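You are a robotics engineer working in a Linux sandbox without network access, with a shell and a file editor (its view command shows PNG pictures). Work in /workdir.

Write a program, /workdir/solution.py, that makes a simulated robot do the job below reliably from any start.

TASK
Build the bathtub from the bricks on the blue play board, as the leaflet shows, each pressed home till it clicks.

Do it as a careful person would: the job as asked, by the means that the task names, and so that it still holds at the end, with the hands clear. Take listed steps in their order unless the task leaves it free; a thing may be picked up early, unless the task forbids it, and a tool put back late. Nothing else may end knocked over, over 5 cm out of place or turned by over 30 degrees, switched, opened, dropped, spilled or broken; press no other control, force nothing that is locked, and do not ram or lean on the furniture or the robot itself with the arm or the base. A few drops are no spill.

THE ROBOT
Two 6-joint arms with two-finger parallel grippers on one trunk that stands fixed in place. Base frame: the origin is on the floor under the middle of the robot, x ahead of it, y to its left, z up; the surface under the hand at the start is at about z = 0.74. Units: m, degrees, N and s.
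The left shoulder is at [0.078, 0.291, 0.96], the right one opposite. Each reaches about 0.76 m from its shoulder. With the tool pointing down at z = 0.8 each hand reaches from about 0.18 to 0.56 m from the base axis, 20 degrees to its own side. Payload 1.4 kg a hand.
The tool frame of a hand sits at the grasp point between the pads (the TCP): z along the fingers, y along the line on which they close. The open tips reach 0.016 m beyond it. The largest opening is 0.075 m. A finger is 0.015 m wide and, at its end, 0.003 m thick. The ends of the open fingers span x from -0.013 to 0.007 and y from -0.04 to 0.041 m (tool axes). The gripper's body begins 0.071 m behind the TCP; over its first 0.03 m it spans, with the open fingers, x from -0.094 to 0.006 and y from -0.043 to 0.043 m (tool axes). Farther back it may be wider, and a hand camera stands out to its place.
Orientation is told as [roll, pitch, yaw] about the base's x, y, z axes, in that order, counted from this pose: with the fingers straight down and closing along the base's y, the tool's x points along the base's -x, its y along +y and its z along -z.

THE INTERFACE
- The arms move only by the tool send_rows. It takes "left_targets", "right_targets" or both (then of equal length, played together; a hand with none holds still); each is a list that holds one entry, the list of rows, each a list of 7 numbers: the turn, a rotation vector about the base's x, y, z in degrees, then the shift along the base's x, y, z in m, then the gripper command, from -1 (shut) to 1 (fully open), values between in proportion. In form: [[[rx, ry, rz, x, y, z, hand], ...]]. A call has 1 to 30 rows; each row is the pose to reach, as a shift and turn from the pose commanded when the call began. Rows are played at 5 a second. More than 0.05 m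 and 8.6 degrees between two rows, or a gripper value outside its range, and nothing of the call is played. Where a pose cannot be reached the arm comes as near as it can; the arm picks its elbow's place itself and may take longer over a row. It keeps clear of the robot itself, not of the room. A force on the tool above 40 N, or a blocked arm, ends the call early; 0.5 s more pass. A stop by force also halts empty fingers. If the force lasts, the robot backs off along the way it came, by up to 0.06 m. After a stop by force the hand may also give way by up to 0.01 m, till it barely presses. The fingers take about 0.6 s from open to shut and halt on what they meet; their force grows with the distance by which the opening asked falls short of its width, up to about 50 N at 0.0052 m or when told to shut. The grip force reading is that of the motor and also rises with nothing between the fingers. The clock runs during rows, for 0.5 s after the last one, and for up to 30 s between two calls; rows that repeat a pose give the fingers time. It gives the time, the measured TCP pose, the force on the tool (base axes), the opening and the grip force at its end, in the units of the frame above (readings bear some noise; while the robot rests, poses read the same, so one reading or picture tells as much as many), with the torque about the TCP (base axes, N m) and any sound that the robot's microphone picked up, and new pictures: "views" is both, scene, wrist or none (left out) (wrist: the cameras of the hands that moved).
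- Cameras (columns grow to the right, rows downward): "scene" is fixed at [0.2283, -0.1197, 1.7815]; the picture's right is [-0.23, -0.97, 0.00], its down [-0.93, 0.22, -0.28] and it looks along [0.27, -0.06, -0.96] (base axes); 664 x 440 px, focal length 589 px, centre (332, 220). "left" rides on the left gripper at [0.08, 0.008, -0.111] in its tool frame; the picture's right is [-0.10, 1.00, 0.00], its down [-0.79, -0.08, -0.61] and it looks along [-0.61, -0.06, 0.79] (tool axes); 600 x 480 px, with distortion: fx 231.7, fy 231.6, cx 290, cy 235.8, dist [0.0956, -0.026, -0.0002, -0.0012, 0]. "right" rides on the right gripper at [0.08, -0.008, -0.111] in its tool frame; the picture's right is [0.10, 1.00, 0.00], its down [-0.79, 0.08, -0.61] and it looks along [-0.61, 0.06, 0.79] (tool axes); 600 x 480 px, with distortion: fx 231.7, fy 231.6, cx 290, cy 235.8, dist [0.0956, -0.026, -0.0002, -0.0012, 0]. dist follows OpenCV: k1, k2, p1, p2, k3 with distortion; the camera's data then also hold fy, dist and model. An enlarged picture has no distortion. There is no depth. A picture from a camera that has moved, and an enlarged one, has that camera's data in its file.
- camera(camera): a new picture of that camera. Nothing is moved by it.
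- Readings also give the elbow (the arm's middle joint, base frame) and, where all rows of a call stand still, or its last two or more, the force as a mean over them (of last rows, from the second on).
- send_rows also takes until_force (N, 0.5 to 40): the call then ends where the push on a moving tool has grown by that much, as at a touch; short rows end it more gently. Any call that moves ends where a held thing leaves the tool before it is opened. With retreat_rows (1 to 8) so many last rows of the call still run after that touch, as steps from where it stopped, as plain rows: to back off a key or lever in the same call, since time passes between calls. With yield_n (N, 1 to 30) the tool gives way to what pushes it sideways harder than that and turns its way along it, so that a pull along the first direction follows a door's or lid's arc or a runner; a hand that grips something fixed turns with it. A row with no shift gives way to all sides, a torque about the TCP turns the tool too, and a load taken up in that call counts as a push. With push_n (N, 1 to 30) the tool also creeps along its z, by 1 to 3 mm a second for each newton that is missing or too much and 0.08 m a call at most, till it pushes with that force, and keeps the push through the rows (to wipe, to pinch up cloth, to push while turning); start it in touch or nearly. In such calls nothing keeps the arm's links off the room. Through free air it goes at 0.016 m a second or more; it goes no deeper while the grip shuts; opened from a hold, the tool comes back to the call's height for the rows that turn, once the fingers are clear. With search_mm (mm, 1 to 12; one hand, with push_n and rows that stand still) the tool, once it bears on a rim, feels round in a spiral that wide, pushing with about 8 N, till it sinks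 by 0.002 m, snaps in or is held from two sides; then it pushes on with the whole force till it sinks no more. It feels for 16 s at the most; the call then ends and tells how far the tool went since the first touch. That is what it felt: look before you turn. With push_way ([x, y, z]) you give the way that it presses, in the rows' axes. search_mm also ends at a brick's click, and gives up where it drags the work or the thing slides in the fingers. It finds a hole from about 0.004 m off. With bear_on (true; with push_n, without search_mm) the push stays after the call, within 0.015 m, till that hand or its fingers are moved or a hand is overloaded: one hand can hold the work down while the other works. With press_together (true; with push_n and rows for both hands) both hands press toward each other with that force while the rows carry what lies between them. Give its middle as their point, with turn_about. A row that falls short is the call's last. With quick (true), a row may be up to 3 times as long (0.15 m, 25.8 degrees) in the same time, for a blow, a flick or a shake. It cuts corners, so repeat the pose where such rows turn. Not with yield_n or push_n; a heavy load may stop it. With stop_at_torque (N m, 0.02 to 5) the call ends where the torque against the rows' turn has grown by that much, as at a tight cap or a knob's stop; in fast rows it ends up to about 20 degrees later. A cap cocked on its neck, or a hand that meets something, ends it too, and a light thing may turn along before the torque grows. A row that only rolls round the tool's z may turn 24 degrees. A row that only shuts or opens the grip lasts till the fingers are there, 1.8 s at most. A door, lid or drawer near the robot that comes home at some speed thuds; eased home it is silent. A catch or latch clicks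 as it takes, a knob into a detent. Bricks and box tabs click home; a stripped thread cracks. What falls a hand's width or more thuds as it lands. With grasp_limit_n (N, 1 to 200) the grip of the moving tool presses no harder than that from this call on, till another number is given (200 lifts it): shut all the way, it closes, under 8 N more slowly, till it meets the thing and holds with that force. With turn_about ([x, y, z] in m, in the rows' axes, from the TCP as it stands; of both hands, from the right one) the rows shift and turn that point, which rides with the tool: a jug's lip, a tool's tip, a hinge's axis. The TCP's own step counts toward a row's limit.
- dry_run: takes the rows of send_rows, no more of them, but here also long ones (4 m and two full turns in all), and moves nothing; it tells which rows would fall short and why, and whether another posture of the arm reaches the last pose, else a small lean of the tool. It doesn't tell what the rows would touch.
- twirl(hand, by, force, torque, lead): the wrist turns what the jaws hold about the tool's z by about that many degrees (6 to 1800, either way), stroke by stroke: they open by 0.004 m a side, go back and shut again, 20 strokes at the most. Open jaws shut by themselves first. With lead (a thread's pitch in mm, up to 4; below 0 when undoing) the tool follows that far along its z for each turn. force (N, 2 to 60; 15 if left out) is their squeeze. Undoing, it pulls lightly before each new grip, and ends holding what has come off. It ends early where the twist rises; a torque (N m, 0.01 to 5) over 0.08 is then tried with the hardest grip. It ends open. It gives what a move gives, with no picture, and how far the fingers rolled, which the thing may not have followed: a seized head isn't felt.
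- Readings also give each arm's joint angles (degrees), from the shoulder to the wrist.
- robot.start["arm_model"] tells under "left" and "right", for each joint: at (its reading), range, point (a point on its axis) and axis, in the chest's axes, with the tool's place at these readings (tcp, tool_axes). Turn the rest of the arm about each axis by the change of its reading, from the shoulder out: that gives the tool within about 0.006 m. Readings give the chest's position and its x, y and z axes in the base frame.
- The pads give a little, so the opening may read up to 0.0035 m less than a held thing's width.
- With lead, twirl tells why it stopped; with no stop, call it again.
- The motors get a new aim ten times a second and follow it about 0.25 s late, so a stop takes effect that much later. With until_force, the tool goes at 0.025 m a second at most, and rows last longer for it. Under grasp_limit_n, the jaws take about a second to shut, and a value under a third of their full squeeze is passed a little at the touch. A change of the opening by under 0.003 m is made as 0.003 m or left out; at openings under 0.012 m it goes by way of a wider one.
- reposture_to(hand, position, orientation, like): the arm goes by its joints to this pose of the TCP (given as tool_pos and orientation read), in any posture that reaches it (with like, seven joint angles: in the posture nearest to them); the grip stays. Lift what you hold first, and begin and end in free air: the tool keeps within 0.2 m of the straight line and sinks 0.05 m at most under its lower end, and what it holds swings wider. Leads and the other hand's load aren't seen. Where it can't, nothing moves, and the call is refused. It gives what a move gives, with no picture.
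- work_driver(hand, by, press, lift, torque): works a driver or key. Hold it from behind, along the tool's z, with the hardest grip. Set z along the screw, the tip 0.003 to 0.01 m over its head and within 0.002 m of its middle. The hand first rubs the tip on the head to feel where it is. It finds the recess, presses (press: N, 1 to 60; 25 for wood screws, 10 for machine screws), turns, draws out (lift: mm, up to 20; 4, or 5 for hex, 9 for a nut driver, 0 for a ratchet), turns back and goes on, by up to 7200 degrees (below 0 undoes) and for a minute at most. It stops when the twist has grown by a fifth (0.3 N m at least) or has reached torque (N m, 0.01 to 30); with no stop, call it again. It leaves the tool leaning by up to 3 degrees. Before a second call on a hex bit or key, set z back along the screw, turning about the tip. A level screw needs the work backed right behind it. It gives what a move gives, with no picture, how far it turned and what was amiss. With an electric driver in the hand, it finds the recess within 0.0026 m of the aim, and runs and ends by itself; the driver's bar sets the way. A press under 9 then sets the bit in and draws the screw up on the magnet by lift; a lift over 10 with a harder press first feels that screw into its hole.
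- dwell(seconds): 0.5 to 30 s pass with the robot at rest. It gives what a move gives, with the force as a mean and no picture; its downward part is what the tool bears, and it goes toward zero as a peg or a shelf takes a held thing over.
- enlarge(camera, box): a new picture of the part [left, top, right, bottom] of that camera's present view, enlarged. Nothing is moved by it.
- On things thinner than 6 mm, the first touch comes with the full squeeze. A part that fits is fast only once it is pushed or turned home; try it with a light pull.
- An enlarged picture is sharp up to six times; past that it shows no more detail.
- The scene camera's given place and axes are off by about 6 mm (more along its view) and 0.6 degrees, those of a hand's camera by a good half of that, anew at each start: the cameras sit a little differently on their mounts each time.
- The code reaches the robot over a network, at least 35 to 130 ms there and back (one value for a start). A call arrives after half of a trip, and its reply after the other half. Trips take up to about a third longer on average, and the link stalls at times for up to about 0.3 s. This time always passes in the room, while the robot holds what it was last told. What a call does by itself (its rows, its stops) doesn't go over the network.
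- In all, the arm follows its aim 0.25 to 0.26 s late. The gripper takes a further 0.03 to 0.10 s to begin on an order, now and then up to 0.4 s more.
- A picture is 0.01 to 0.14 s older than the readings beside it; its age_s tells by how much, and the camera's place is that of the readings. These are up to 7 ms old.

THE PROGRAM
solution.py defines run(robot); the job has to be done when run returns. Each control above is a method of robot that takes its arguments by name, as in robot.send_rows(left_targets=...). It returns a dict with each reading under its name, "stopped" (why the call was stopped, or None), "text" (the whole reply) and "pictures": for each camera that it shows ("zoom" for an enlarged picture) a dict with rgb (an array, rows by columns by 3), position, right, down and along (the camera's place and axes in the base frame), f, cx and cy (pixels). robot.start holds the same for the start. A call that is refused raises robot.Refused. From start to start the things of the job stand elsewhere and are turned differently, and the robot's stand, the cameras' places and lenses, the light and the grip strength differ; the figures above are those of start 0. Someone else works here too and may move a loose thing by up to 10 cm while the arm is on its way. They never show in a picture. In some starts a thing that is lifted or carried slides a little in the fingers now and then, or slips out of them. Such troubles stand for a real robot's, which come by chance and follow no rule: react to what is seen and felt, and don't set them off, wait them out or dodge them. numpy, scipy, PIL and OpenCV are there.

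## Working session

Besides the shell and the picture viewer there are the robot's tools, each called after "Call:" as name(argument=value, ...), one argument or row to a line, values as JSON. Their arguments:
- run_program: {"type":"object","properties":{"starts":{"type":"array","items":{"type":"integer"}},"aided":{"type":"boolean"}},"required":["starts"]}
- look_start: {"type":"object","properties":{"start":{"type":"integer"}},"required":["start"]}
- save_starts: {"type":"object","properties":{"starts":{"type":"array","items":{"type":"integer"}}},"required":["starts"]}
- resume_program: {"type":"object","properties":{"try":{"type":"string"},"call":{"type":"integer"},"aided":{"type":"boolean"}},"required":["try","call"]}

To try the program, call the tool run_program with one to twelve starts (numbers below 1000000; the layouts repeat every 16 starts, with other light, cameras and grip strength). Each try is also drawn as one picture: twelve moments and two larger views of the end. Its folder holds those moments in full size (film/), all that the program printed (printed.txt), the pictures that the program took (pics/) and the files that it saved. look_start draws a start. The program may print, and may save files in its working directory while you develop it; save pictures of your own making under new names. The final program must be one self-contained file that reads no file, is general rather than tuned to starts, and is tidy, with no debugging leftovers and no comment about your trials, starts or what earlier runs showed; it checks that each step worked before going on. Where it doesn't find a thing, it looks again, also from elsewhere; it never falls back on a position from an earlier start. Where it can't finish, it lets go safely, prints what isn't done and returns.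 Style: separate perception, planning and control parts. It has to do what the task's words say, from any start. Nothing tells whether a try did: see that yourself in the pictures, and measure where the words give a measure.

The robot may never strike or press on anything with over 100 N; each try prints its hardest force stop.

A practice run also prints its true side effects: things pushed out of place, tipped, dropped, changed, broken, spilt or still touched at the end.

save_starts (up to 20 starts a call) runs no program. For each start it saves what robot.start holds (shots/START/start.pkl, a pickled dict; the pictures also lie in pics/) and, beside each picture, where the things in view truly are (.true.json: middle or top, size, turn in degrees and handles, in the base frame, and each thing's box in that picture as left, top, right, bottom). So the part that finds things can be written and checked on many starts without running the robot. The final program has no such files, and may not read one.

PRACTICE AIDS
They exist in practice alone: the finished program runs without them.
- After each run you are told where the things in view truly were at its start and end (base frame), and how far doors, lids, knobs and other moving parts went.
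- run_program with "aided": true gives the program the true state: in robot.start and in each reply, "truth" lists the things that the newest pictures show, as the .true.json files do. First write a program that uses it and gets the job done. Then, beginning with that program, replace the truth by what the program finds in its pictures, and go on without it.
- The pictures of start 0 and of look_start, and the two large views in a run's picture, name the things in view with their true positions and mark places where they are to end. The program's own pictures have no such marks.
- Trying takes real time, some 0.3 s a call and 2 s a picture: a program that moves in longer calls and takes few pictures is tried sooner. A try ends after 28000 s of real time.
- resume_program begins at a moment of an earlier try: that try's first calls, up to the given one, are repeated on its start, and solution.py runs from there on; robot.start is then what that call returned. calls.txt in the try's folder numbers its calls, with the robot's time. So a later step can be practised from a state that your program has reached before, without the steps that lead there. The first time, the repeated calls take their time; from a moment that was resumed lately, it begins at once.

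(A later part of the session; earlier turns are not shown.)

```bash
cd /workdir/dev; cat g2_kin.py g4_plan.py
```

```text
# =============================================================================
# Planning: reach, clearance, grasps and routes
# =============================================================================

POINTING_DOWN = np.diag([-1.0, 1.0, -1.0])


class Kinematics:
    """Joint angles to tool pose and back, for an arm whose joints 2 to 4 are parallel."""

    def __init__(self, model, chest):
        used = [i for i, (low, high) in enumerate(model["range"]) if high > low]
        self.rest, self.limits = np.array(model["at"])[used], np.array(model["range"])[used]
        self.points = 1000 * np.array(model["point"])[used] + chest
        self.axes = unit(np.array(model["axis"])[used])
        self.tool = pose(Rotation.from_matrix(np.array(model["tool_axes"]).T).as_matrix(),
                         1000 * np.array(model["tcp"]) + chest)
        self.foot = self.points[0, :2]
        self.wrist = self.points[4] + self.axes[4] * ((self.points[5] - self.points[4]) @ self.axes[4])
        self.outward = np.cross(self.axes[1], Z)
        self.wrist_in_tool = apply(inverse(self.tool), self.wrist)
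        self.reach = np.linalg.norm(np.diff([*self.points[1:4], self.wrist], axis=0), axis=1).sum()

    def forward(self, angles):
        result = np.eye(4)
        for point, axis, angle in zip(self.points, self.axes, angles - self.rest):
            rotation = turn(axis * angle)
            result = result @ pose(rotation, point - rotation @ point)
        return result @ self.tool

    def bearing(self, tool):
        return heading(tool[:2, 3] - self.foot)

    def torques(self, angles, point, force):
        """The joints' torques (N m) with which the tool exerts a force at a point."""
        result, chain = [], np.eye(4)
        for origin, axis, angle in zip(self.points, self.axes, angles - self.rest):
            result.append(chain[:3, :3] @ axis @ np.cross(point - apply(chain, origin), force) / 1000)
            rotation = turn(axis * angle)
            chain = chain @ pose(rotation, origin - rotation @ origin)
        return np.array(result)

    def _flat(self, v):
        return complex(v @ self.outward, -v[2])

    @staticmethod
    def _swing(axis, a, b):
        return np.degrees(np.arctan2(axis @ np.cross(a, b), a @ b - (a @ axis) * (b @ axis)))

    def solve(self, tool):
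        """Joint angles with the elbow up, and the arm's reserve of length (below 0: out of reach)."""
        motion = tool @ inverse(self.tool)
        wrist = apply(motion, self.wrist) - self.points[0]
        pan = wrap(heading(wrist) - heading(self.wrist - self.points[0]))
        back = turn(-pan * Z)
        rotation, wrist = back @ motion[:3, :3], back @ wrist + self.points[0]
        bend, lean, roll = self.axes[1], self.axes[4], self.axes[5]
        aim = rotation @ roll
        side = np.sign(bend @ np.cross(lean, roll))
        fifth = side * np.degrees(np.arcsin(np.clip(aim @ bend, -1, 1)) - np.arcsin(roll @ bend))
        pitch = self._swing(bend, turn(lean * fifth) @ roll, aim)
        sixth = self._swing(roll, lean, (turn(bend * pitch) @ turn(lean * fifth)).T @ rotation @ lean)
        upper, lower = self._flat(self.points[2] - self.points[1]), self._flat(self.points[3] - self.points[2])
        span = self._flat(wrist - turn(bend * pitch) @ (self.wrist - self.points[3]) - self.points[1])
        cosine = (abs(span) ** 2 - abs(upper) ** 2 - abs(lower) ** 2) / (2 * abs(upper) * abs(lower))
        third = np.arccos(np.clip(cosine, -1, 1)) - np.angle(lower / upper)
        second, third = np.degrees([np.angle(span / (upper + lower * np.exp(1j * third))), third])
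        angles = self.rest + [pan * self.axes[0, 2], second, third, pitch - second - third, fifth, sixth]
        angles[3:] = wrap(angles[3:])
        return angles, abs(upper) + abs(lower) - abs(span)

    def within_reach(self, tool):
        """A quick test that rules out poses whose wrist is plainly too far away."""
        wrist = apply(tool, self.wrist_in_tool) - self.points[0]
        shoulder = self.points[1] - self.points[0]
        return np.hypot(norm(wrist[:2]) - norm(shoulder[:2]), wrist[2] - shoulder[2]) < self.reach - 15

    def margin(self, tool):
        """How far the pose is from the arm's limits, in degrees or, for its length, millimetres."""
        angles, reserve = self.solve(tool)
        return min(reserve, (angles - self.limits[:, 0]).min(), (self.limits[:, 1] - angles).min())


def read_pose(reply, side):
    rotation = Rotation.from_euler("xyz", reply[side + "_orientation"], degrees=True).as_matrix()
    return pose(rotation @ POINTING_DOWN, 1000 * np.array(reply[side + "_tool_pos"]))



def straight(start, goal, pace):
    """Poses on the straight way to the goal, at most pace millimetres apart."""
    step = difference(goal, start)
    count = int(max(norm(step[:3]), 5 * norm(step[3:])) / pace) + 1
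    return [blend(start, goal, (i + 1) / count) for i in range(count)]


def swing(arm, start, goal):
    """Joint angles from start to goal, easing in and out."""
    step = difference(arm.pose_at(goal), arm.pose_at(start))
    count = int(max(norm(step[:3]) / 32, norm(step[3:]) / 5.5, np.abs(goal - start).max() / 7)) + 2
    shares = np.arange(1, count + 1) / count
    return [start + (goal - start) * (0.6 * share + 0.2 * (1 - np.cos(np.pi * share))) for share in shares]


LOOKOUTS = {"left": (-14, -36), "right": (20, -4, -28)}


def lookout(arm, bearing):
    """A pose high over the table from which the hand's camera looks nearly straight down."""
    side = 90 if arm.side == "right" else -90
    return shift(*arm.kinematics.foot) @ spin(Z, bearing) @ pose(
        turn(side * Z) @ turn(22 * Y) @ POINTING_DOWN, (385, 0, TABLE + 215))


def resting(arm):
    """A pose out of the other arm's way."""
    return shift(*arm.kinematics.foot) @ spin(Z, -25 if arm.side == "right" else 20) @ pose(
        POINTING_DOWN, (270, 0, TABLE + 190))


def pad_points(heights, spacing):
    """Points (x, z) spread over a finger's inner face, and the finger's thickness there."""
    points = []
    for z in heights:
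        back = FINGER_TIP_BACK[0] - 0.84 * (TIP - z)
        thickness = np.interp(z, *np.array([FINGER_ROOT, FINGER_KINK, FINGER_TIP_OUTER]).T[:0:-1])
        points += [(x, thickness, z) for x in np.linspace(back, 6.2, int((6.2 - back) / spacing) + 2)]
    return np.array(points)


PAD = pad_points(np.arange(TIP, -8, -0.75), 0.75) * [1, 0, 1]
FINGER = np.vstack([pad_points((16, 13, 10, 6, 2), 4), pad_points((-4, -11, -18, -26, -38, -50, -62), 9)])
HOUSING = np.array([*product(np.linspace(-92, 4, 7), np.linspace(-48, 48, 7), [-73]),
                    *product((66, 80, 94), (-20, 0, 20), (-97, -125)),
                    *product((-45, 0, 40), (-40, 0, 40), [-125])])


def gripper_points(opening):
    """Points on the gripper's skin in the tool's frame, and the extra room that each one needs."""
    fingers = np.vstack([on_finger(FINGER * [1, face, 1], opening, side) for face in (0, 1) for side in (-1, 1)])
    points = np.vstack([fingers, HOUSING])
    return points, np.clip(-points[:, 2] / 12, 0, 7)


@dataclass
class Scene:
    """What is known of the table: the board, the loose bricks, and the base with what is built on it."""

    board: Board = None
    loose: list = field(default_factory=list)
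    tub: Part = None

    @property
    def parts(self):
        return self.loose + [self.tub] * (self.tub is not None)

    def without(self, part):
        return Scene(self.board, [p for p in self.loose if p is not part], None if self.tub is part else self.tub)

    def missing(self, built):
        """The kinds of which fewer are known than the rest of the leaflet needs."""
        needed = [BASE] + [step.kind for step in LEAFLET[built:]]
        return [kind for kind in KINDS if sum(part.kind == kind for part in self.parts) < needed.count(kind)]

    def take_in(self, view, seen, built):
        """Replace what was known of the area that a view covers by what is seen there."""
        back = inverse(view.camera)
        kept = [part for part in self.parts if part.fresh
                or not view.usable(view.project(apply(back @ part.place, part.kind.corners)), 12).all()]
        needed = [BASE] + [step.kind for step in LEAFLET[built:]]
        self.loose, self.tub = [], None
        for part in without_doubles(kept + seen):
            if part.kind in needed:
                needed.remove(part.kind)
                if part.kind == BASE:
                    self.tub = part
                else:
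                    self.loose.append(part)

    def gap(self, points, room=0.0):
        """The least distance of the points from any part, less the room that they need."""
        least, room = 40.0, np.broadcast_to(room, len(points))
        for part in self.parts:
            local = apply(inverse(part.place), points)
            near = ((local > part.model.low - least) & (local < part.model.high + least)).all(1)
            if near.any():
                least = min(least, (part.model.distance(local[near]) - room[near]).min())
        return least

    def admits(self, tool, opening, gap):
        """Whether the gripper is clear of the parts, of the ground and of what stands behind the board."""
        points, room = gripper_points(opening)
        points = apply(tool, points)
        behind = points[:, 0] - np.polyval(self.board.back, points[:, 1]) - 0.2 * (points[:, 2] - TABLE)
        above = points[:, 2] - room - self.board.ground(points - [3, 0, 0])
        return behind.max() < 28 and above.min() > -1.5 and self.gap(points, room) >= gap


@dataclass(frozen=True, eq=False)
class Grasp:
    """The tool's pose in a brick's frame before and after the fingers shut, and how wide they are."""

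    hold: np.ndarray
    shut: np.ndarray
    width: float
    opening: float
    by_studs: bool
    lands: bool
    cost: float


def grips(kind, up, closing):
    """Ways to pinch a brick along one of its axes: (width, offset, tip height, by the studs, cost)."""
    size, height = 2 * abs(kind.half @ closing), 2 * abs(kind.half @ up)
    if size < 66 and not (closing[2] and kind.round):
        heights = (0.0,) if height < 10 else (9.0, 13.0, 4.0) if up[2] > 0 else (2.5,)
        yield from ((size, 0.0, tip, False, i + 4 * (size > 60)) for i, tip in enumerate(heights))
    count = round(size / PITCH)
    if not closing[2] and up[2] >= 0 and (count > 4 or count > 2 and kind.height == PLATE):
        for first, span in product(range(1, count), (4, 2, 1)):
            if first + span < count and (span > 1 or count == 3):
                offset = (first + span / 2 - count / 2) * PITCH
                yield ((span - 1) * PITCH + 2 * STUD_RADIUS, offset, kind.height if up[2] else 2.0, True,
                       10 + 2 * (span < 4) + 0.3 * abs(offset))


@cache
def grasps(kind, up, leaning):
    """Grasps of a brick whose own axis up points upward, the best first; leaning allows a slanted tool."""
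    up, result = np.array(up), []
    middle, height = kind.height / 2 * Z, 2 * abs(kind.half @ up)
    ground = middle @ up - height / 2 - STUD_HEIGHT * (up[2] < 0)
    spread = range(0, 360, 15) if kind.round and up[2] and leaning else range(0, 360, 90)
    for closing in (turn(up * angle) @ np.roll(np.abs(up), 1) for angle in spread):
        along, square = np.cross(up, closing), closing.round() if not kind.round or not up[2] else X
        if up[2] <= 0 and square[2]:
            continue
        length = abs(kind.half @ np.cross(up, square))
        for width, offset, tip, by_studs, price in grips(kind, up, square):
            rolls = (0, -8, 8, -15, 15, -22, 22) if leaning and up[2] > 0 and height > 10 and not by_studs else (0,)
            for pitch, roll in product(range(-40, 36, 5) if leaning else (0,), rolls):
                axes = np.c_[along, closing, -up] @ turn(pitch * Y) @ turn(roll * X)
                pad = PAD @ axes.T
                depth = pad @ up - (pad @ up).min()
                touching = pad[depth < (STUD_HEIGHT if by_studs and up[2] else min(height - tip, 12))]
                slant = np.radians(abs(roll))
                opening = width + 3.7 if by_studs else min(WIDEST, width + 12 + height * np.sin(slant))
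                rise = ground + tip - (pad @ up).min() + opening / 2 * np.sin(slant)
                if by_studs and not up[2]:
                    shifts = [(kind.height - middle[2] - touching[:, 2].min()) * along[2] + (touching @ along).mean()]
                elif by_studs:
                    rows = np.unique((kind.studs @ along).round())
                    shifts = list(rows) if abs(pitch) > 5 or len(rows) == 1 else list(rows[1:] - PITCH / 2)
                else:
                    shifts = [s for s in (0, -4.2, 4.2, -14, 14, -24, 24, -36, 36) if abs(s) < length - 2]
                for slip in shifts:
                    position = (middle - up * (middle @ up) + offset * closing + rise * up
                                + (slip - (touching @ along).mean()) * along)
                    cost = price + 0.5 * abs(pitch) + 1.2 * abs(roll) + 0.4 * abs(slip)
                    upright = pose(axes @ turn(-roll * X), position)
                    hold = pose(axes, position + (upright[:3, 2] - axes[:, 2]) @ closing * closing * (TIP - 6))
                    result.append(Grasp(hold, upright, width, opening, by_studs,
                                        tip == 0 or by_studs and up[2] > 0, cost))
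    return sorted(result, key=lambda grasp: grasp.cost)


def backed_off(tool, distance):
    return tool @ shift(0, 0, -distance)


def workable(arm, scene, tool, opening, gap):
    """Whether the arm can come to this pose along the tool's axis and lift something from it."""
    return (all(arm.margin(p) > 4 for p in (tool, shift(0, 0, 14) @ tool, backed_off(tool, 40)))
            and all(scene.admits(backed_off(tool, distance), opening, gap) for distance in (0, 12, 26, 40)))


def turned(kind):
    """The turns about its upright that leave a brick as it was."""
    return [spin(Z, angle) for angle in range(0, 360, max(kind.symmetry, 15))]


def release_opening(grasp):
    return grasp.opening if grasp.by_studs else grasp.width + 3.5


@cache
def building_grasps(step):
    """Grasps, in the frame of the step's place, that leave the fingers room among the bricks set before."""
    options = []
    for grasp in grasps(step.kind, tuple(Z), False):
        tool, gap = step.place @ grasp.hold, finger_room(step, grasp.hold, grasp)
        if gap > 1.0:
            options.append((grasp.cost + angle_between(tool[:3, 0], -Y) / 12 + 3 * max(0, 2.5 - gap), grasp))
    options.sort(key=lambda option: option[0])
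    return [grasp for cost, grasp in options if cost < options[0][0] + 6]


@cache
def walls(step):
    """The bricks right beside a step's place, as (direction in the base's frame, height over the place)."""
    model, built = model_of(step.kind), tub_model(LEAFLET.index(step))
    rim = apply(step.place, model.edges[model.edges[:, 2] == 0, :3])
    found = []
    for direction in (X, -X, Y, -Y):
        heights = [height for height in (PLATE, 2 * PLATE, BRICK)
                   if built.distance(rim + 2 * direction + (height - 1) * Z).min() == 0]
        found += [(direction, max(heights))] if heights else []
    return found


@cache
def footings(step):
    """The studs that a step's brick goes onto (in the frame of its place), one array for each brick below."""
    found = []
    for kind, place in tub_model(LEAFLET.index(step)).members:
        studs = apply(inverse(step.place) @ place, kind.studs + kind.height * Z)
        studs = studs[(np.abs(studs) < [*step.kind.half[:2], 1]).all(1)]
        found += [studs] if len(studs) else []
    return found


def finger_room(step, hold, grasp):
    """How near the fingers come to the bricks set before, when they hold a brick like this."""
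    built = Scene(tub=Part(BASE, pose(), tub_model(LEAFLET.index(step))))
    return min(built.gap(apply(step.place @ hold, gripper_points(opening)[0]))
               for opening in (grasp.width - 1, release_opening(grasp)))


def plan_direct(arm, scene, part, step):
    """A grasp with which this arm can take the brick and set it, and the brick's pose that goes with it."""
    if part.tilt < 30:
        others = scene.without(part)
        for gap, grasp in product((5, 2.5), building_grasps(step)):
            if arm.margin(scene.tub.place @ step.place @ grasp.hold) > 2:
                places = [part.place @ t for t in turned(part.kind)]
                for place in sorted(places, key=lambda p: abs(arm.angles_for(p @ grasp.hold)[5])):
                    if workable(arm, others, place @ grasp.hold, grasp.opening, gap):
                        return grasp, place
    return None


def picks(arms, scene, part):
    """Ways to pick a part up at all, the best first, as (arm, grasp)."""
    others, up = scene.without(part), up_axis(part.place)
    near = sorted(arms, key=lambda arm: norm(arm.kinematics.foot - part.middle[:2]))
    near = [arm for arm in near if norm(arm.kinematics.foot - part.middle[:2]) < 720]
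    options = grasps(part.kind, tuple(up), True)
    if up[2] <= 0:
        options = [grasp for grasp in options if abs(grasp.hold[:3, 2] @ up) < 0.85]
    for gap, grasp, arm in product((5, 2), options, near):
        tool = part.place @ grasp.hold
        if arm.kinematics.within_reach(tool) and workable(arm, others, tool, grasp.opening, gap):
            yield arm, grasp


def attitudes(part, grasp):
    """Orientations in which to set a held part down: upright, or a quarter turn nearer to it."""
    up = up_axis(part.place)
    if up[2] > 0:
        return [np.eye(3)]
    closing, tool = grasp.shut[:3, 1], grasp.shut[:3, 2]
    new_up = -unit(tool - up * (tool @ up))
    if new_up[2] < 0.9 and up[2] == 0:
        return []
    axes = np.array([closing, np.cross(new_up, closing), new_up])
    return [axes @ turn(unit(np.cross(up, new_up)) * lean) for lean in (10, 15, 20)]


def plan_set_down(arm, scene, part, grasp, spots, yaws=range(0, 360, 20)):
    """A pose over one of the spots in which the arm can set the held part down, well clear of the others."""
    others = scene.without(part)
    body = np.vstack([part.model.edges[::6, :3], part.model.corners])
    for spot, attitude in product(spots, attitudes(part, grasp)):
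        places = [set_on(pose(turn(yaw * Z) @ attitude), part.kind, spot) for yaw in yaws]
        places = [place for place in places if arm.kinematics.within_reach(place @ grasp.shut)]
        for place in sorted(places, key=lambda p: abs(arm.angles_for(p @ grasp.shut)[5]))[:4]:
            points = apply(place, body)
            if (np.ptp(scene.board.ground(np.r_[points, points + 12 * X * (spot[2] == TABLE)])) == 0 or part.kind == BASE) \
                    and others.gap(points) > (8 if part.kind == BASE else 24) \
                    and workable(arm, others, place @ grasp.shut, grasp.opening, 8):
                return place
    return None


def parking_spots(builder, scene, near):
    """Spots on the table before the board that the building arm reaches with its tool upright."""
    spots = [np.array([np.polyval(scene.board.front, y) - distance, y, TABLE])
             for y in np.arange(*scene.board.ends, 25) for distance in (60, 110)]
    spots = [spot for spot in spots if 250 < norm(spot[:2] - builder.kinematics.foot) < 430]
    return sorted(spots, key=lambda spot: norm(spot - near))


def plan_ferry(arms, scene, part, spots, yaws=range(0, 360, 20)):
    """An arm, a grasp and a pose that bring a part to one of the spots."""
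    for arm, grasp in islice(picks(arms, scene, part), 40):
        reachable = [spot for spot in spots if norm(spot[:2] - arm.kinematics.foot) < 600]
        place = plan_set_down(arm, scene, part, grasp, reachable, yaws)
        if place is not None:
            return arm, grasp, place
    return None


def sites(builder, scene):
    """Poses for the base at the board's front edge where the arm reaches all of the tub, the emptiest first."""
    options = []
    for y in np.arange(scene.board.ends[0] + 90, scene.board.ends[1] - 90, 15):
        site = pose(turn(-90 * Z), (np.polyval(scene.board.front, y) + 50, y, BOARD))
        margin = min(builder.margin(shift(0, 0, 25) @ site @ step.place @ building_grasps(step)[0].hold)
                     for step in LEAFLET)
        if margin > 3:
            options.append((len(in_the_way(scene, site)) - min(margin, 10) / 6 + abs(y - scene.tub.middle[1]) / 300, site))
    return [site for _, site in sorted(options, key=lambda option: option[0])]


def in_the_way(scene, site):
    there = Scene(tub=Part(BASE, site, model_of(BASE)))
    return [part for part in scene.loose if there.gap(apply(part.place, part.model.edges[::4, :3])) < 16]


def raised(arm, tool, height):
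    """The pose lifted to at least this height, and drawn in toward the arm as far as its reach asks."""
    tool = shift(0, 0, max(0.0, height - tool[2, 3])) @ tool
    inward = shift(*8 * unit(arm.kinematics.foot - tool[:2, 3]))
    for _ in range(25):
        if arm.margin(tool) > 2:
            break
        tool = inward @ tool
    return tool


def route(arm, scene, goal, opening, load=()):
    """Joint angles that lead to the goal over all parts; load holds points of a held part, in the tool's frame."""
    points = np.vstack([gripper_points(opening)[0], *load])
    for height in (0, *range(int(BOARD) + 60, int(BOARD) + 220, 25)):
        start, end = raised(arm, arm.pose, height), raised(arm, goal, height)
        across = swing(arm, arm.angles_for(start), arm.angles_for(end))
        swept = [apply(arm.pose_at(angles), points) for angles in across[1:-1]]
        if all(p[:, 2].min() > BOARD + 10 and scene.gap(p) > 12 for p in swept):
            break
    up, down = [[arm.angles_for(p) for p in straight(a, b, 20)] * (norm(difference(a, b)) > 1)
                for a, b in ((arm.pose, start), (end, goal))]
    return up + across + down
```

```bash
cd /workdir/runs; grep -v '^survey' 028_start3/out.txt | cut -c1-190 | tail -60; echo; grep -v '^survey' 028_start6/out.txt | cut -c1-190 | tail -30
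```

```text
[41]  held score 0.78/0.71 [-1.11  0.07 -0.83 -0.25  0.1  -0.34] w 30.8
 gauge [ 2.84  1.9  37.38  0.41 -0.74  0.13] h 41.33 lean 0.37 t 194.3 rt 791
[42]  sight green 6x10 plate score 0.87/0.81 moved [ 0.01 -0.12  0.  ] yaw -0.0 E [0.   0.   0.26 0.1  3.54 0.03]
[43]  held score 0.74/0.61 [-1.14  0.07 -0.82 -0.22  0.02 -0.27] w 30.8
 gauge [-1.02 -0.05  8.42 -0.04 -0.11  0.07] h 7.05 lean 0.05 t 196.0 rt 798
[44]  sight green 6x10 plate score 0.88/0.84 moved [0.11 0.05 0.  ] yaw -0.0 E [ 0.    0.    0.74 -0.03  3.64  0.03]
[45]  held score 0.78/0.61 [-1.1   0.04 -0.87 -0.22 -0.09 -0.29] w 30.8
 gauge [-0.04 -0.01  3.66 -0.07  0.09  0.01] h 3.60 lean 0.05 t 197.4 rt 810
press 26 [-0.8, -1.3, 23.9] dq [ 0.1  1.3 -0.1 -0.6  0.1  0. ] give 1.12 click
[46]  sight green 6x10 plate score 0.88/0.83 moved [-0.76 -0.22  0.  ] yaw -0.0 E [ 0.    0.   -0.02 -0.06  3.38  0.02]
[47]  held score 0.79/0.64 [-0.91  0.06 -1.27 -0.33 -0.13 -0.31] w 30.8
 gauge [-0.33 -0.01  0.39 -0.02  0.17  0.03] h -0.07 lean 0.07 t 200.2 rt 855
DONE 2 clicks 1 t 203.2 call 154 rt 869
== call 154 cpu 20 rt 869
PICK white 2x8 plate right at [ 433.19 -324.12  750.14] tilt 7  tool z [ 0.13 -0.   -0.99] t 203.2
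[48]  sight white 2x8 plate score 0.92/0.83 moved [ 0.8  -5.65  0.84] yaw 0.2 E [ 0.    0.   -0.02 -0.06  3.38  0.02]
[49]  sight white 2x8 plate score 0.87/0.75 moved [-0.2   0.37 -1.05] yaw -0.0 E [ 0.    0.   -0.02 -0.06  3.38  0.02]
  at [ 1.81  1.64 -0.82]
[50]  sight white 2x8 plate score 0.89/0.80 moved [-0.29  0.08 -0.11] yaw 0.1 E [ 0.    0.   -0.02 -0.06  3.38  0.02]
  at [-1.64 -1.61 -0.58]
  shut w 30.8 of 31.4 56.5
SET white 2x8 plate
[51]  sight green 6x10 plate score 0.80/0.43 moved [1.25 8.46 0.  ] yaw 0.4 E [ 0.    0.   -1.45 -0.32  3.66  0.02]
[52]  held score 0.82/0.65 [ 2.11  0.18  0.31 -1.25  0.28 -0.17] w 30.8
 gauge [-3.96 -9.1   9.29 -0.66  1.81 -0.08] h -3.65 lean 0.71 t 216.8 rt 983
[53]  sight green 6x10 plate score 0.85/0.59 moved [0.89 0.02 0.  ] yaw -0.1 E [ 0.    0.   -3.25 -0.24  3.69  0.02]
[54]  held score 0.84/0.72 [ 2.12  0.18  0.33 -1.29  0.23 -0.16] w 30.8
 gauge [-0.6  -0.19  7.73  0.18  0.26  0.14] h 7.52 lean 0.16 t 218.1 rt 992
[55]  sight green 6x10 plate score 0.84/0.50 moved [-0.09 -0.04  0.  ] yaw 0.0 E [ 0.    0.   -2.6  -0.19  3.65  0.02]
[56]  held score 0.83/0.70 [ 2.12  0.14  0.31 -1.2   0.27 -0.15] w 30.8
 gauge [ 2.84  2.09  5.02  0.56 -0.78  0.22] h 7.85 lean 0.50 t 219.6 rt 1008
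   hop [2.83 2.35 0.   0.22] level 4.2 bias 0.37 lift 0.97 [0.17 0.28 0.26 0.32 0.13 0.26]
[57]  sight green 6x10 plate score 0.85/0.51 moved [-0.17 -1.75  0.  ] yaw -0.1 E [ 0.    0.   -1.73 -0.24  3.51  0.02]
[58]  held score 0.85/0.73 [ 2.11  0.14  0.3  -1.28  0.3  -0.15] w 30.8
 gauge [-0.48 -0.71  4.16 -0.22 -0.01 -0.16] h 3.15 lean 0.16 t 221.5 rt 1026
   hop [-0.48 -0.8   0.   -0.  ] level 4.2 bias -0.14 lift 0.97 [0.17 0.28 0.26 0.32 0.13 0.26]
[59]  sight green 6x10 plate score 0.84/0.56 moved [ 0.2 -0.1  0. ] yaw -0.1 E [ 0.    0.   -1.45 -0.25  3.51  0.02]
[60]  held score 0.84/0.71 [ 2.11  0.17  0.33 -1.34  0.39 -0.17] w 30.8
 gauge [ 0.53  0.76  4.26  0.04 -0.22 -0.16] h 5.34 lean 0.06 t 223.4 rt 1047
   hop [ 0.53  0.8   0.   -0.  ] level 4.2 bias 0.06 lift 0.94 [0.17 0.28 0.26 0.22 0.04 0.27]
[61]  sight green 6x10 plate score 0.85/0.54 moved [ 0.02 -0.48  0.  ] yaw -0.4 E [ 0.    0.   -1.95 -0.32  3.48  0.02]
[62]  held score 0.85/0.73 [ 2.13  0.18  0.34 -1.38  0.42 -0.17] w 30.8
 gauge [-0.11 -0.05  3.69 -0.09 -0.14  0.04] h 3.61 lean 0.08 t 225.3 rt 1069
press 26 [1.9, 0.4, 24.8] dq [ 0.1  0.7  0.6 -0.7 -0.7  0.1] give 1.12 None
press 35 [4.0, 0.7, 34.5] dq [ 0.2  2.   0.6 -1.1 -1.1  0.1] give 1.16 click
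SETBACK the right arm was stopped: stopped in row 1 (right hand): the arm was blocked; the commanded pose is now the measured one call 177
[63]  held score 0.87/0.67 [ 2.08  0.18  0.05 -1.28  0.11 -0.17] w 30.8
DOWN white 2x8 plate [-2.65  1.36 28.57  0.49  0.33 -0.61] t 236.2
[64] view pi4:90 bl6:86
[65] view wh16:94 pi4:92 br4:91 wh4:91 wh6:77 wh16:70 re1:70
[66] view pu2:93 wh6:92 wh4:90 gr4:89 bl6:87 gr2:86 bl6:86
[67] view wh6:93 br4:93 gr2:91 wh4:86 re1:85 bl1:85 pi4:72 wh16:53
[68] view pu2:90 bl6:85 gr2:84
[69] view wh16:91 pi4:90 wh6:88 gr4:70
[70] view gr4:90 wh4:88 bl6:88 wh6:87 gr2:82
[71] view wh6:94 wh16:93 pi4:93 gr2:90 wh4:90 re1:87 bl1:86 br4:85
[72] view wh6:93 wh4:93 bl6:93 pu2:91 gr4:86 gr2:84
[73] view gr2:82 br4:66 wh4:64
== call 241 cpu 35 rt 1553
SETBACK the green 6x10 plate is not in sight call 241

[69] view wh16:94 wh6:92 wh4:87 gr4:85 gr2:83 ye8:66
== call 206 cpu 33 rt 1380
PICK yellow 2x4 brick right at [ 383.49 -276.51  749.6 ] tilt 0  tool z [ 0.  0. -1.] t 283.2
[70]  sight yellow 2x4 brick score 0.91/0.87 moved [-0.16  0.21  0.  ] yaw -0.3 E [ 0.    0.   -6.07  0.04 -2.16 -0.  ]
[71]  sight yellow 2x4 brick score 0.85/0.79 moved [-0.44  0.6   0.  ] yaw 0.2 E [ 0.    0.   -6.49  0.13 -2.17 -0.01]
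  at [ 1.29 -0.04  3.54]
[72]  sight yellow 2x4 brick score 0.84/0.81 moved [ 0.1  -0.29  0.  ] yaw -0.1 E [ 0.    0.   -6.58  0.1  -2.2  -0.01]
  at [0.4  0.04 0.05]
  shut w 30.8 of 31.4 60.2
SET yellow 2x4 brick
[73]SETBACK the green 6x10 plate is not where it was call 216
[74]  held score 0.78/0.60 [-0.61 -0.04 -0.    0.14 -0.48 -0.22] w 30.8
DOWN yellow 2x4 brick [-0.4   0.39  2.75 -0.01  0.94 -0.18] t 305.3
[75] view wh16:95 wh6:92 wh4:88 gr4:86 gr2:81 ye8:70
== call 228 cpu 35 rt 1505
PICK yellow 2x4 brick right at [ 383.6  -276.42  749.6 ] tilt 0  tool z [ 0.  0. -1.] t 312.8
[76]  sight yellow 2x4 brick score 0.90/0.87 moved [-0.46  0.69  0.  ] yaw -0.3 E [ 0.    0.   -6.34  0.02 -2.19 -0.  ]
[77]  sight yellow 2x4 brick score 0.84/0.78 moved [-0.43  0.13  0.  ] yaw -0.1 E [ 0.    0.   -6.27  0.23 -2.19 -0.01]
  at [1.06 0.11 3.95]
[78]  sight yellow 2x4 brick score 0.86/0.77 moved [-0.05 -0.44  0.  ] yaw -0.0 E [ 0.    0.   -6.17  0.23 -2.2  -0.01]
  at [-2.38  0.25 -3.02]
[79]  sight yellow 2x4 brick score 0.86/0.79 moved [-0.29  0.01  0.  ] yaw 0.1 E [ 0.    0.   -6.75  0.08 -2.19 -0.01]
  at [-3.46  0.09 -0.49]
[80]  sight yellow 2x4 brick score 0.86/0.80 moved [0.34 0.18 0.  ] yaw 0.1 E [ 0.    0.   -6.92  0.28 -2.16 -0.01]
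  at [-2.16  0.69 -2.81]
[81]  sight yellow 2x4 brick score 0.85/0.78 moved [-0.57  0.43  0.  ] yaw -0.0 E [ 0.    0.   -6.71  0.19 -2.23 -0.01]
  at [-0.18  0.08  1.56]
  shut w 30.6 of 31.4 60.4
SET yellow 2x4 brick
[82]SETBACK the green 6x10 plate is not where it was call 244
```

```bash
cd /workdir/runs; grep -v '^survey' 028_start6/out.txt | cut -c1-190 | head -75 | tail -50; echo; grep -v '^survey' 028_start14/out.txt | cut -c1-170 | head -90
```

```text
[17]  sight yellow 2x4 brick score 0.85/0.82 moved [-0.04  1.12 -0.33] yaw 0.1 E [ 0.    0.    2.    1.62  1.1  -0.01]
  mouth [ -0.92   0.76 -21.9 ]
[18]  sight yellow 2x4 brick score 0.83/0.78 moved [ 0.26  2.24 -0.05] yaw 0.3 E [ 0.    0.    2.    1.62  1.1  -0.01]
  at [0.05 0.78 0.09]
  shut w 30.8 of 31.4 60.0
[19]  held score 0.78/0.66 [-0.18  0.01  0.03 -0.12  0.15 -0.31] w 30.8
DOWN yellow 2x4 brick [ 0.18  0.41  4.61  0.05 -0.16  0.08] t 137.8
== call 96 cpu 25 rt 536
PICK yellow 2x4 brick right at [333.64 -49.59 749.6 ] tilt 0  tool z [-0. -0. -1.] t 119.4
[20]  sight yellow 2x4 brick score 0.84/0.78 moved [5.7  7.75 0.  ] yaw 2.2 E [ 0.    0.    0.35 -0.58 -1.18  0.01]
[21]  sight yellow 2x4 brick score 0.80/0.75 moved [0.59 0.96 0.  ] yaw 0.1 E [ 0.    0.    0.33 -0.63 -1.11  0.01]
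  mouth [  0.68  -0.58 -23.91]
[22]  sight yellow 2x4 brick score 0.81/0.75 moved [-0.14  0.09  0.  ] yaw 0.0 E [ 0.    0.    0.45 -0.71 -1.28  0.01]
  at [-0.46 -3.21 -2.15]
[23]  sight yellow 2x4 brick score 0.80/0.75 moved [ 0.54 -0.72  0.  ] yaw -0.1 E [ 0.    0.   -0.1  -0.62 -1.16  0.01]
  at [0.93 3.48 3.16]
[24]  sight yellow 2x4 brick score 0.82/0.78 moved [ 0.54 -0.24  0.  ] yaw -0.1 E [ 0.    0.    0.04 -0.66 -1.3   0.01]
  at [-0.8  -2.9  -4.65]
[25]  sight yellow 2x4 brick score 0.79/0.78 moved [-0.4  -0.47  0.  ] yaw -0.0 E [ 0.    0.    0.25 -0.66 -1.42  0.01]
  at [0.81 2.77 3.12]
[26]  sight yellow 2x4 brick score 0.81/0.72 moved [-0.46  0.56  0.  ] yaw 0.1 E [ 0.    0.   -0.04 -0.63 -1.21  0.01]
  at [-0.35 -1.54 -2.84]
[27]  sight yellow 2x4 brick score 0.82/0.79 moved [0.2  0.25 0.  ] yaw -0.0 E [ 0.    0.   -0.36 -0.65 -1.27  0.01]
  at [-0.14 -0.89 -0.21]
  shut w 30.8 of 31.4 60.0
SET yellow 2x4 brick
[28]  sight green 6x10 plate score 0.91/0.84 moved [-0.59 -2.31  0.  ] yaw -0.3 E [ 0.    0.   -0.21 -0.38 -1.56  0.  ]
[29]  held score 0.80/0.67 [ 0.32 -0.11 -0.03  0.41  0.03 -0.02] w 30.6
 gauge [ 1.68  0.91 16.64 -0.15 -0.6   0.32] h 19.09 lean 0.27 t 170.5 rt 647
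[30]  sight green 6x10 plate score 0.89/0.86 moved [-0.42 -0.19  0.  ] yaw -0.1 E [ 0.    0.   -0.13 -0.41 -1.72  0.  ]
[31]  held score 0.78/0.65 [ 0.3  -0.15 -0.02  0.51  0.04 -0.  ] w 30.6
 gauge [-1.8   0.35  8.02 -0.04  0.51 -0.03] h 5.32 lean 0.22 t 171.8 rt 655
[32]  sight green 6x10 plate score 0.89/0.86 moved [-0.04  0.49  0.  ] yaw 0.2 E [ 0.    0.    0.4  -0.32 -1.72  0.  ]
[33]  held score 0.81/0.65 [ 0.3  -0.13 -0.01  0.48  0.01 -0.  ] w 30.6
 gauge [ 1.22  0.68  4.5   0.09 -0.32  0.12] h 6.30 lean 0.15 t 173.2 rt 675
   hop [1.36 0.69 0.   0.  ] level 4.2 bias 0.21 lift 1.00 [0.24 0.27 0.26 0.02 0.28 0.26]
[34]  sight green 6x10 plate score 0.89/0.87 moved [-0.12  0.19  0.  ] yaw -0.0 E [ 0.    0.    0.15 -0.38 -1.74  0.  ]
[35]  held score 0.81/0.64 [ 0.34 -0.12 -0.04  0.45  0.05 -0.03] w 30.6
 gauge [ 0.87 -0.27  4.45 -0.16 -0.15  0.15] h 5.72 lean 0.08 t 175.0 rt 697
   hop [ 1.02 -0.27  0.    0.  ] level 4.2 bias 0.22 lift 1.00 [0.24 0.27 0.26 0.02 0.28 0.26]
[36]  sight green 6x10 plate score 0.90/0.86 moved [0.15 0.52 0.  ] yaw 0.1 E [ 0.    0.   -0.04 -0.29 -1.67  0.  ]
[37]  held score 0.80/0.63 [ 0.31 -0.16 -0.01  0.47  0.04  0.02] w 30.6
 gauge [ 1.16  0.39  4.57  0.01 -0.15  0.1 ] h 6.29 lean 0.06 t 176.9 rt 708
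   hop [1.4 0.4 0.  0. ] level 4.2 bias 0.36 lift 0.97 [0.24 0.27 0.26 0.13 0.2  0.26]
[38]  sight green 6x10 plate score 0.89/0.87 moved [ 0.02 -0.53  0.  ] yaw 0.1 E [ 0.    0.   -0.64 -0.3  -1.64  0.  ]
[39]  held score 0.80/0.63 [ 0.32 -0.1   0.03  0.38  0.05 -0.01] w 30.6
 gauge [-0.05 -0.01  3.48  0.02  0.27 -0.03] h 3.41 lean 0.12 t 178.8 rt 722
press 26 [-2.9, -0.6, 25.2] dq [ 0.   0.8  0.1 -0.5  0.2  0. ] give 1.12 click
[40]  sight green 6x10 plate score 0.89/0.86 moved [-0.08 -0.27  0.  ] yaw -0.1 E [ 0.    0.   -0.69 -0.26 -2.08 -0.  ]
[41]  held score 0.80/0.65 [ 0.43 -0.06 -0.36  0.27 -0.21 -0.06] w 30.6

[1] view ye8:95 wh6:92 ye8:90 wh16:87 re1:87 gr2:86
[2] view wh16:92 wh6:91 wh4:89 pi4:89 br4:86 ye8:70
[3] view wh16:92 pi4:90 gr4:88 bl6:86 gr2:79
[4] view wh4:92 wh6:88 bl6:86 bl6:82 gr4:81 pu2:79 gr2:71 wh16:62
[5] view bl6:86 gr2:86
[6] view ye8:86 re1:81 gr2:80 gr2:77
[7] view wh6:93 ye8:91 pi4:90 gr2:88 wh16:87 gr2:85 re1:82 ye8:66
[8] view gr60:90 pi4:87 br4:82 wh6:81 wh16:81
[9] view wh16:93 wh6:87 bl6:87 pu2:84 gr4:84 wh4:81 bl6:60
[10] view bl6:91 wh4:91 pu2:87 gr2:78 wh6:76 bl1:60
== call 64 cpu 16 rt 238
PICK green 6x10 plate right at [ 472.12 -137.71  750.2 ] tilt 0 studs tool z [ 0.  0. -1.] t 75.4
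[11]  sight green 6x10 plate score 0.88/0.80 moved [-0.2   0.57  0.  ] yaw -0.4 E [ 0.    0.   -0.02  1.58  0.06  0.02]
[12]  sight green 6x10 plate score 0.89/0.84 moved [ 0.5  -1.69  0.  ] yaw -0.2 E [0.   0.   0.07 1.57 0.05 0.02]
  mouth [  0.41   1.83 -10.63]
[13]  sight green 6x10 plate score 0.88/0.80 moved [-0.4  -0.22  0.  ] yaw 0.0 E [ 0.    0.    0.98  1.56 -0.1   0.02]
  at [-0.42  0.96 -0.9 ]
  shut w 56.2 of 57.3 59.1
[14]  held score 0.84/0.67 [ 0.48 -0.07  0.88  0.31  0.24  0.18] w 56.2
DOWN green 6x10 plate [ 0.73 -0.17  1.58 -0.07  0.06 -0.06] t 98.6
== call 78 cpu 20 rt 415
PICK white 2x8 plate right at [ 463.23 -308.4   750.2 ] tilt 0  tool z [-0. -0. -1.] t 102.0
[15]  sight white 2x8 plate score 0.88/0.79 moved [-0.2  -0.75  0.  ] yaw -0.4 E [ 0.    0.   -1.47  2.2   0.53  0.01]
[16]  sight white 2x8 plate score 0.83/0.76 moved [-0.09 -0.36  0.  ] yaw -0.1 E [ 0.    0.   -0.95  2.22  0.57  0.01]
  at [-0.84 -0.22 -0.37]
  shut w 30.7 of 31.4 59.1
[17]  held score 0.78/0.64 [ 0.7  -0.02  0.5   0.34  0.11  0.17] w 30.7
DOWN white 2x8 plate [-1.31 -1.43 -1.44  0.    0.32 -0.16] t 119.2
PICK green 6x10 plate right at [ 492.48 -134.44  750.2 ] tilt 0 studs tool z [ 0.  0. -1.] t 122.2
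[18]  sight green 6x10 plate score 0.89/0.78 moved [ 0.01 -0.19  0.  ] yaw 0.1 E [ 0.    0.    1.42  1.59 -0.06  0.02]
[19]  sight green 6x10 plate score 0.88/0.76 moved [ 0.24 -0.44  0.  ] yaw -0.0 E [ 0.    0.    1.15  1.5  -0.06  0.02]
  mouth [ 0.45 -0.12 -8.79]
[20]  sight green 6x10 plate score 0.89/0.73 moved [ 0.48 -0.24  0.  ] yaw -0.0 E [ 0.    0.    1.6   1.54 -0.05  0.02]
  at [ 0.73 -0.56 -0.72]
  shut w 56.2 of 57.3 58.9
[21]  held score 0.80/0.65 [-1.06  0.    0.83  0.28 -0.44  0.41] w 56.2
DOWN green 6x10 plate [ 2.23  0.33  4.21  0.11 -0.2  -0.07] t 145.0
== call 105 cpu 22 rt 667
PICK yellow 2x4 brick left at [466.33 244.69 757.51] tilt 3  tool z [ 0.06 -0.02 -1.  ] t 62.0
[22]  sight yellow 2x4 brick score 0.88/0.86 moved [ 1.36 -0.13 -0.05] yaw -0.2 E [ 0.    0.    0.75 -0.45  0.44 -0.  ]
[23]  sight yellow 2x4 brick score 0.83/0.81 moved [-0.68  0.43 -0.33] yaw -0.0 E [ 0.    0.    0.75 -0.45  0.44 -0.  ]
  at [-0.32  1.33 -0.21]
  shut w 30.6 of 31.4 59.0
[24]  held score 0.76/0.64 [ 0.28 -0.11  0.1   0.31  0.   -0.09] w 30.6
DOWN yellow 2x4 brick [-0.44  3.22  1.82  0.4   0.48  0.17] t 171.2
== call 118 cpu 23 rt 742
PICK yellow 2x4 brick right at [381.01 -21.12 749.6 ] tilt 0  tool z [ 0. -0. -1.] t 153.4
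[25]SETBACK the yellow 2x4 brick is not where it was call 121
[26] view wh6:93 wh16:92 pi4:89 wh4:89 br4:88 gr2:73
[27] view gr60:91 pi4:90 wh16:90 gr4:88 bl6:86 wh4:60
[28] view wh6:91 ye8:88 re1:86 wh16:85 gr2:83
[29] view wh4:91 wh6:87 bl6:86 gr4:83 bl6:82 pu2:79 gr2:72
[30] view gr2:86 bl6:86
[31] view gr60:89 pi4:87 wh16:86 br4:83 wh16:80 wh6:78 ye8:74
[32] view wh6:93 pi4:89 wh16:86 re1:86 gr2:84 ye8:72 wh4:70
[33] view wh6:87 bl6:86 pu2:84 gr4:84 wh4:78 wh16:70
[34] view ye8:84 re1:83 gr2:81 gr2:81
[35] view bl6:91 wh4:88 pu2:87 gr2:75 wh6:73 bl1:60
== call 179 cpu 49 rt 1137
PICK green 6x10 plate right at [ 494.27 -162.4   750.2 ] tilt 0 studs tool z [-0.  0. -1.] t 306.0
[36]  sight green 6x10 plate score 0.89/0.82 moved [-0.57  0.59  0.  ] yaw -0.5 E [0.   0.   0.69 1.63 0.03 0.01]
[37]  sight green 6x10 plate score 0.89/0.84 moved [-0.18 -0.85  0.  ] yaw -0.1 E [ 0.    0.    0.77  1.64 -0.02  0.01]
  mouth [  0.01   0.26 -10.74]
[38]  sight green 6x10 plate score 0.87/0.79 moved [ 0.8  -0.12  0.  ] yaw 0.0 E [0.   0.   0.52 1.77 0.11 0.01]
  at [ 2.63 -0.32 -0.73]
[39]  sight green 6x10 plate score 0.88/0.78 moved [-1.03 -0.89  0.  ] yaw -0.0 E [ 0.    0.    0.71  1.72 -0.16  0.02]
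  at [-1.09 -0.43 -0.84]
  shut w 56.2 of 57.3 59.3
[40]  held score 0.86/0.68 [ 1.26  0.04  0.92 -0.08  0.59 -0.03] w 56.2
DOWN green 6x10 plate [ 0.23 -0.29  0.88 -0.09  0.19  0.05] t 324.0
== call 195 cpu 49 rt 1304
PICK yellow 2x4 brick right at [ 359.77 -107.81  751.14] tilt 3  tool z [-0.04  0.01 -1.  ] t 327.0
[41]  sight yellow 2x4 brick score 0.86/0.83 moved [-0.47  0.67 -2.28] yaw -0.3 E [ 0.    0.    0.71  1.72 -0.16  0.02]
[42]  sight yellow 2x4 brick score 0.81/0.75 moved [0.36 0.33 0.13] yaw 0.0 E [ 0.    0.    0.71  1.72 -0.16  0.02]
  at [-0.21 -0.22 -0.35]
  shut w 30.6 of 31.4 59.3
SET yellow 2x4 brick
[43]  sight green 6x10 plate score 0.89/0.84 moved [-0.55 -1.59  0.  ] yaw -0.2 E [ 0.    0.    0.22  1.8  -0.04  0.01]
[44]  held score 0.74/0.71 [ 0.47  0.   -0.15  0.04  0.07 -0.14] w 30.6
 gauge [-0.46  0.29 15.85 -0.58  0.09  0.48] h 15.27 lean 0.12 t 337.8 rt 1345
[45]  sight green 6x10 plate score 0.89/0.85 moved [0.39 0.84 0.  ] yaw -0.2 E [0.   0.   0.23 1.6  0.06 0.01]
[46]  held score 0.75/0.63 [ 0.49 -0.06 -0.2   0.18 -0.07 -0.07] w 30.6
 gauge [-0.16 -0.06 10.2  -0.37 -0.13 -0.05] h 9.98 lean 0.11 t 339.1 rt 1352
[47]  sight green 6x10 plate score 0.89/0.84 moved [-0.79 -0.48  0.  ] yaw -0.2 E [ 0.    0.    1.12  1.66 -0.04  0.01]
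[48]  held score 0.77/0.62 [ 0.48 -0.06 -0.16  0.16 -0.05 -0.  ] w 30.6
 gauge [-0.12 -0.02  3.6  -0.14  0.06  0.05] h 3.44 lean 0.05 t 340.8 rt 1375
SETBACK the right arm was stopped: stopped in row 4 (right hand): the force on the tool passed its limit at 40 N (the readings are from after the stop); the commanded pos
[49]  held score 0.77/0.62 [ 0.57 -0.15 -0.47  0.29 -0.01  0.12] w 30.6
DOWN yellow 2x4 brick [-0.91 -1.29 13.55 -0.36  0.38 -0.28] t 349.7
[50] view pi4:89 gr4:88 bl6:86 wh16:76 wh4:63
```

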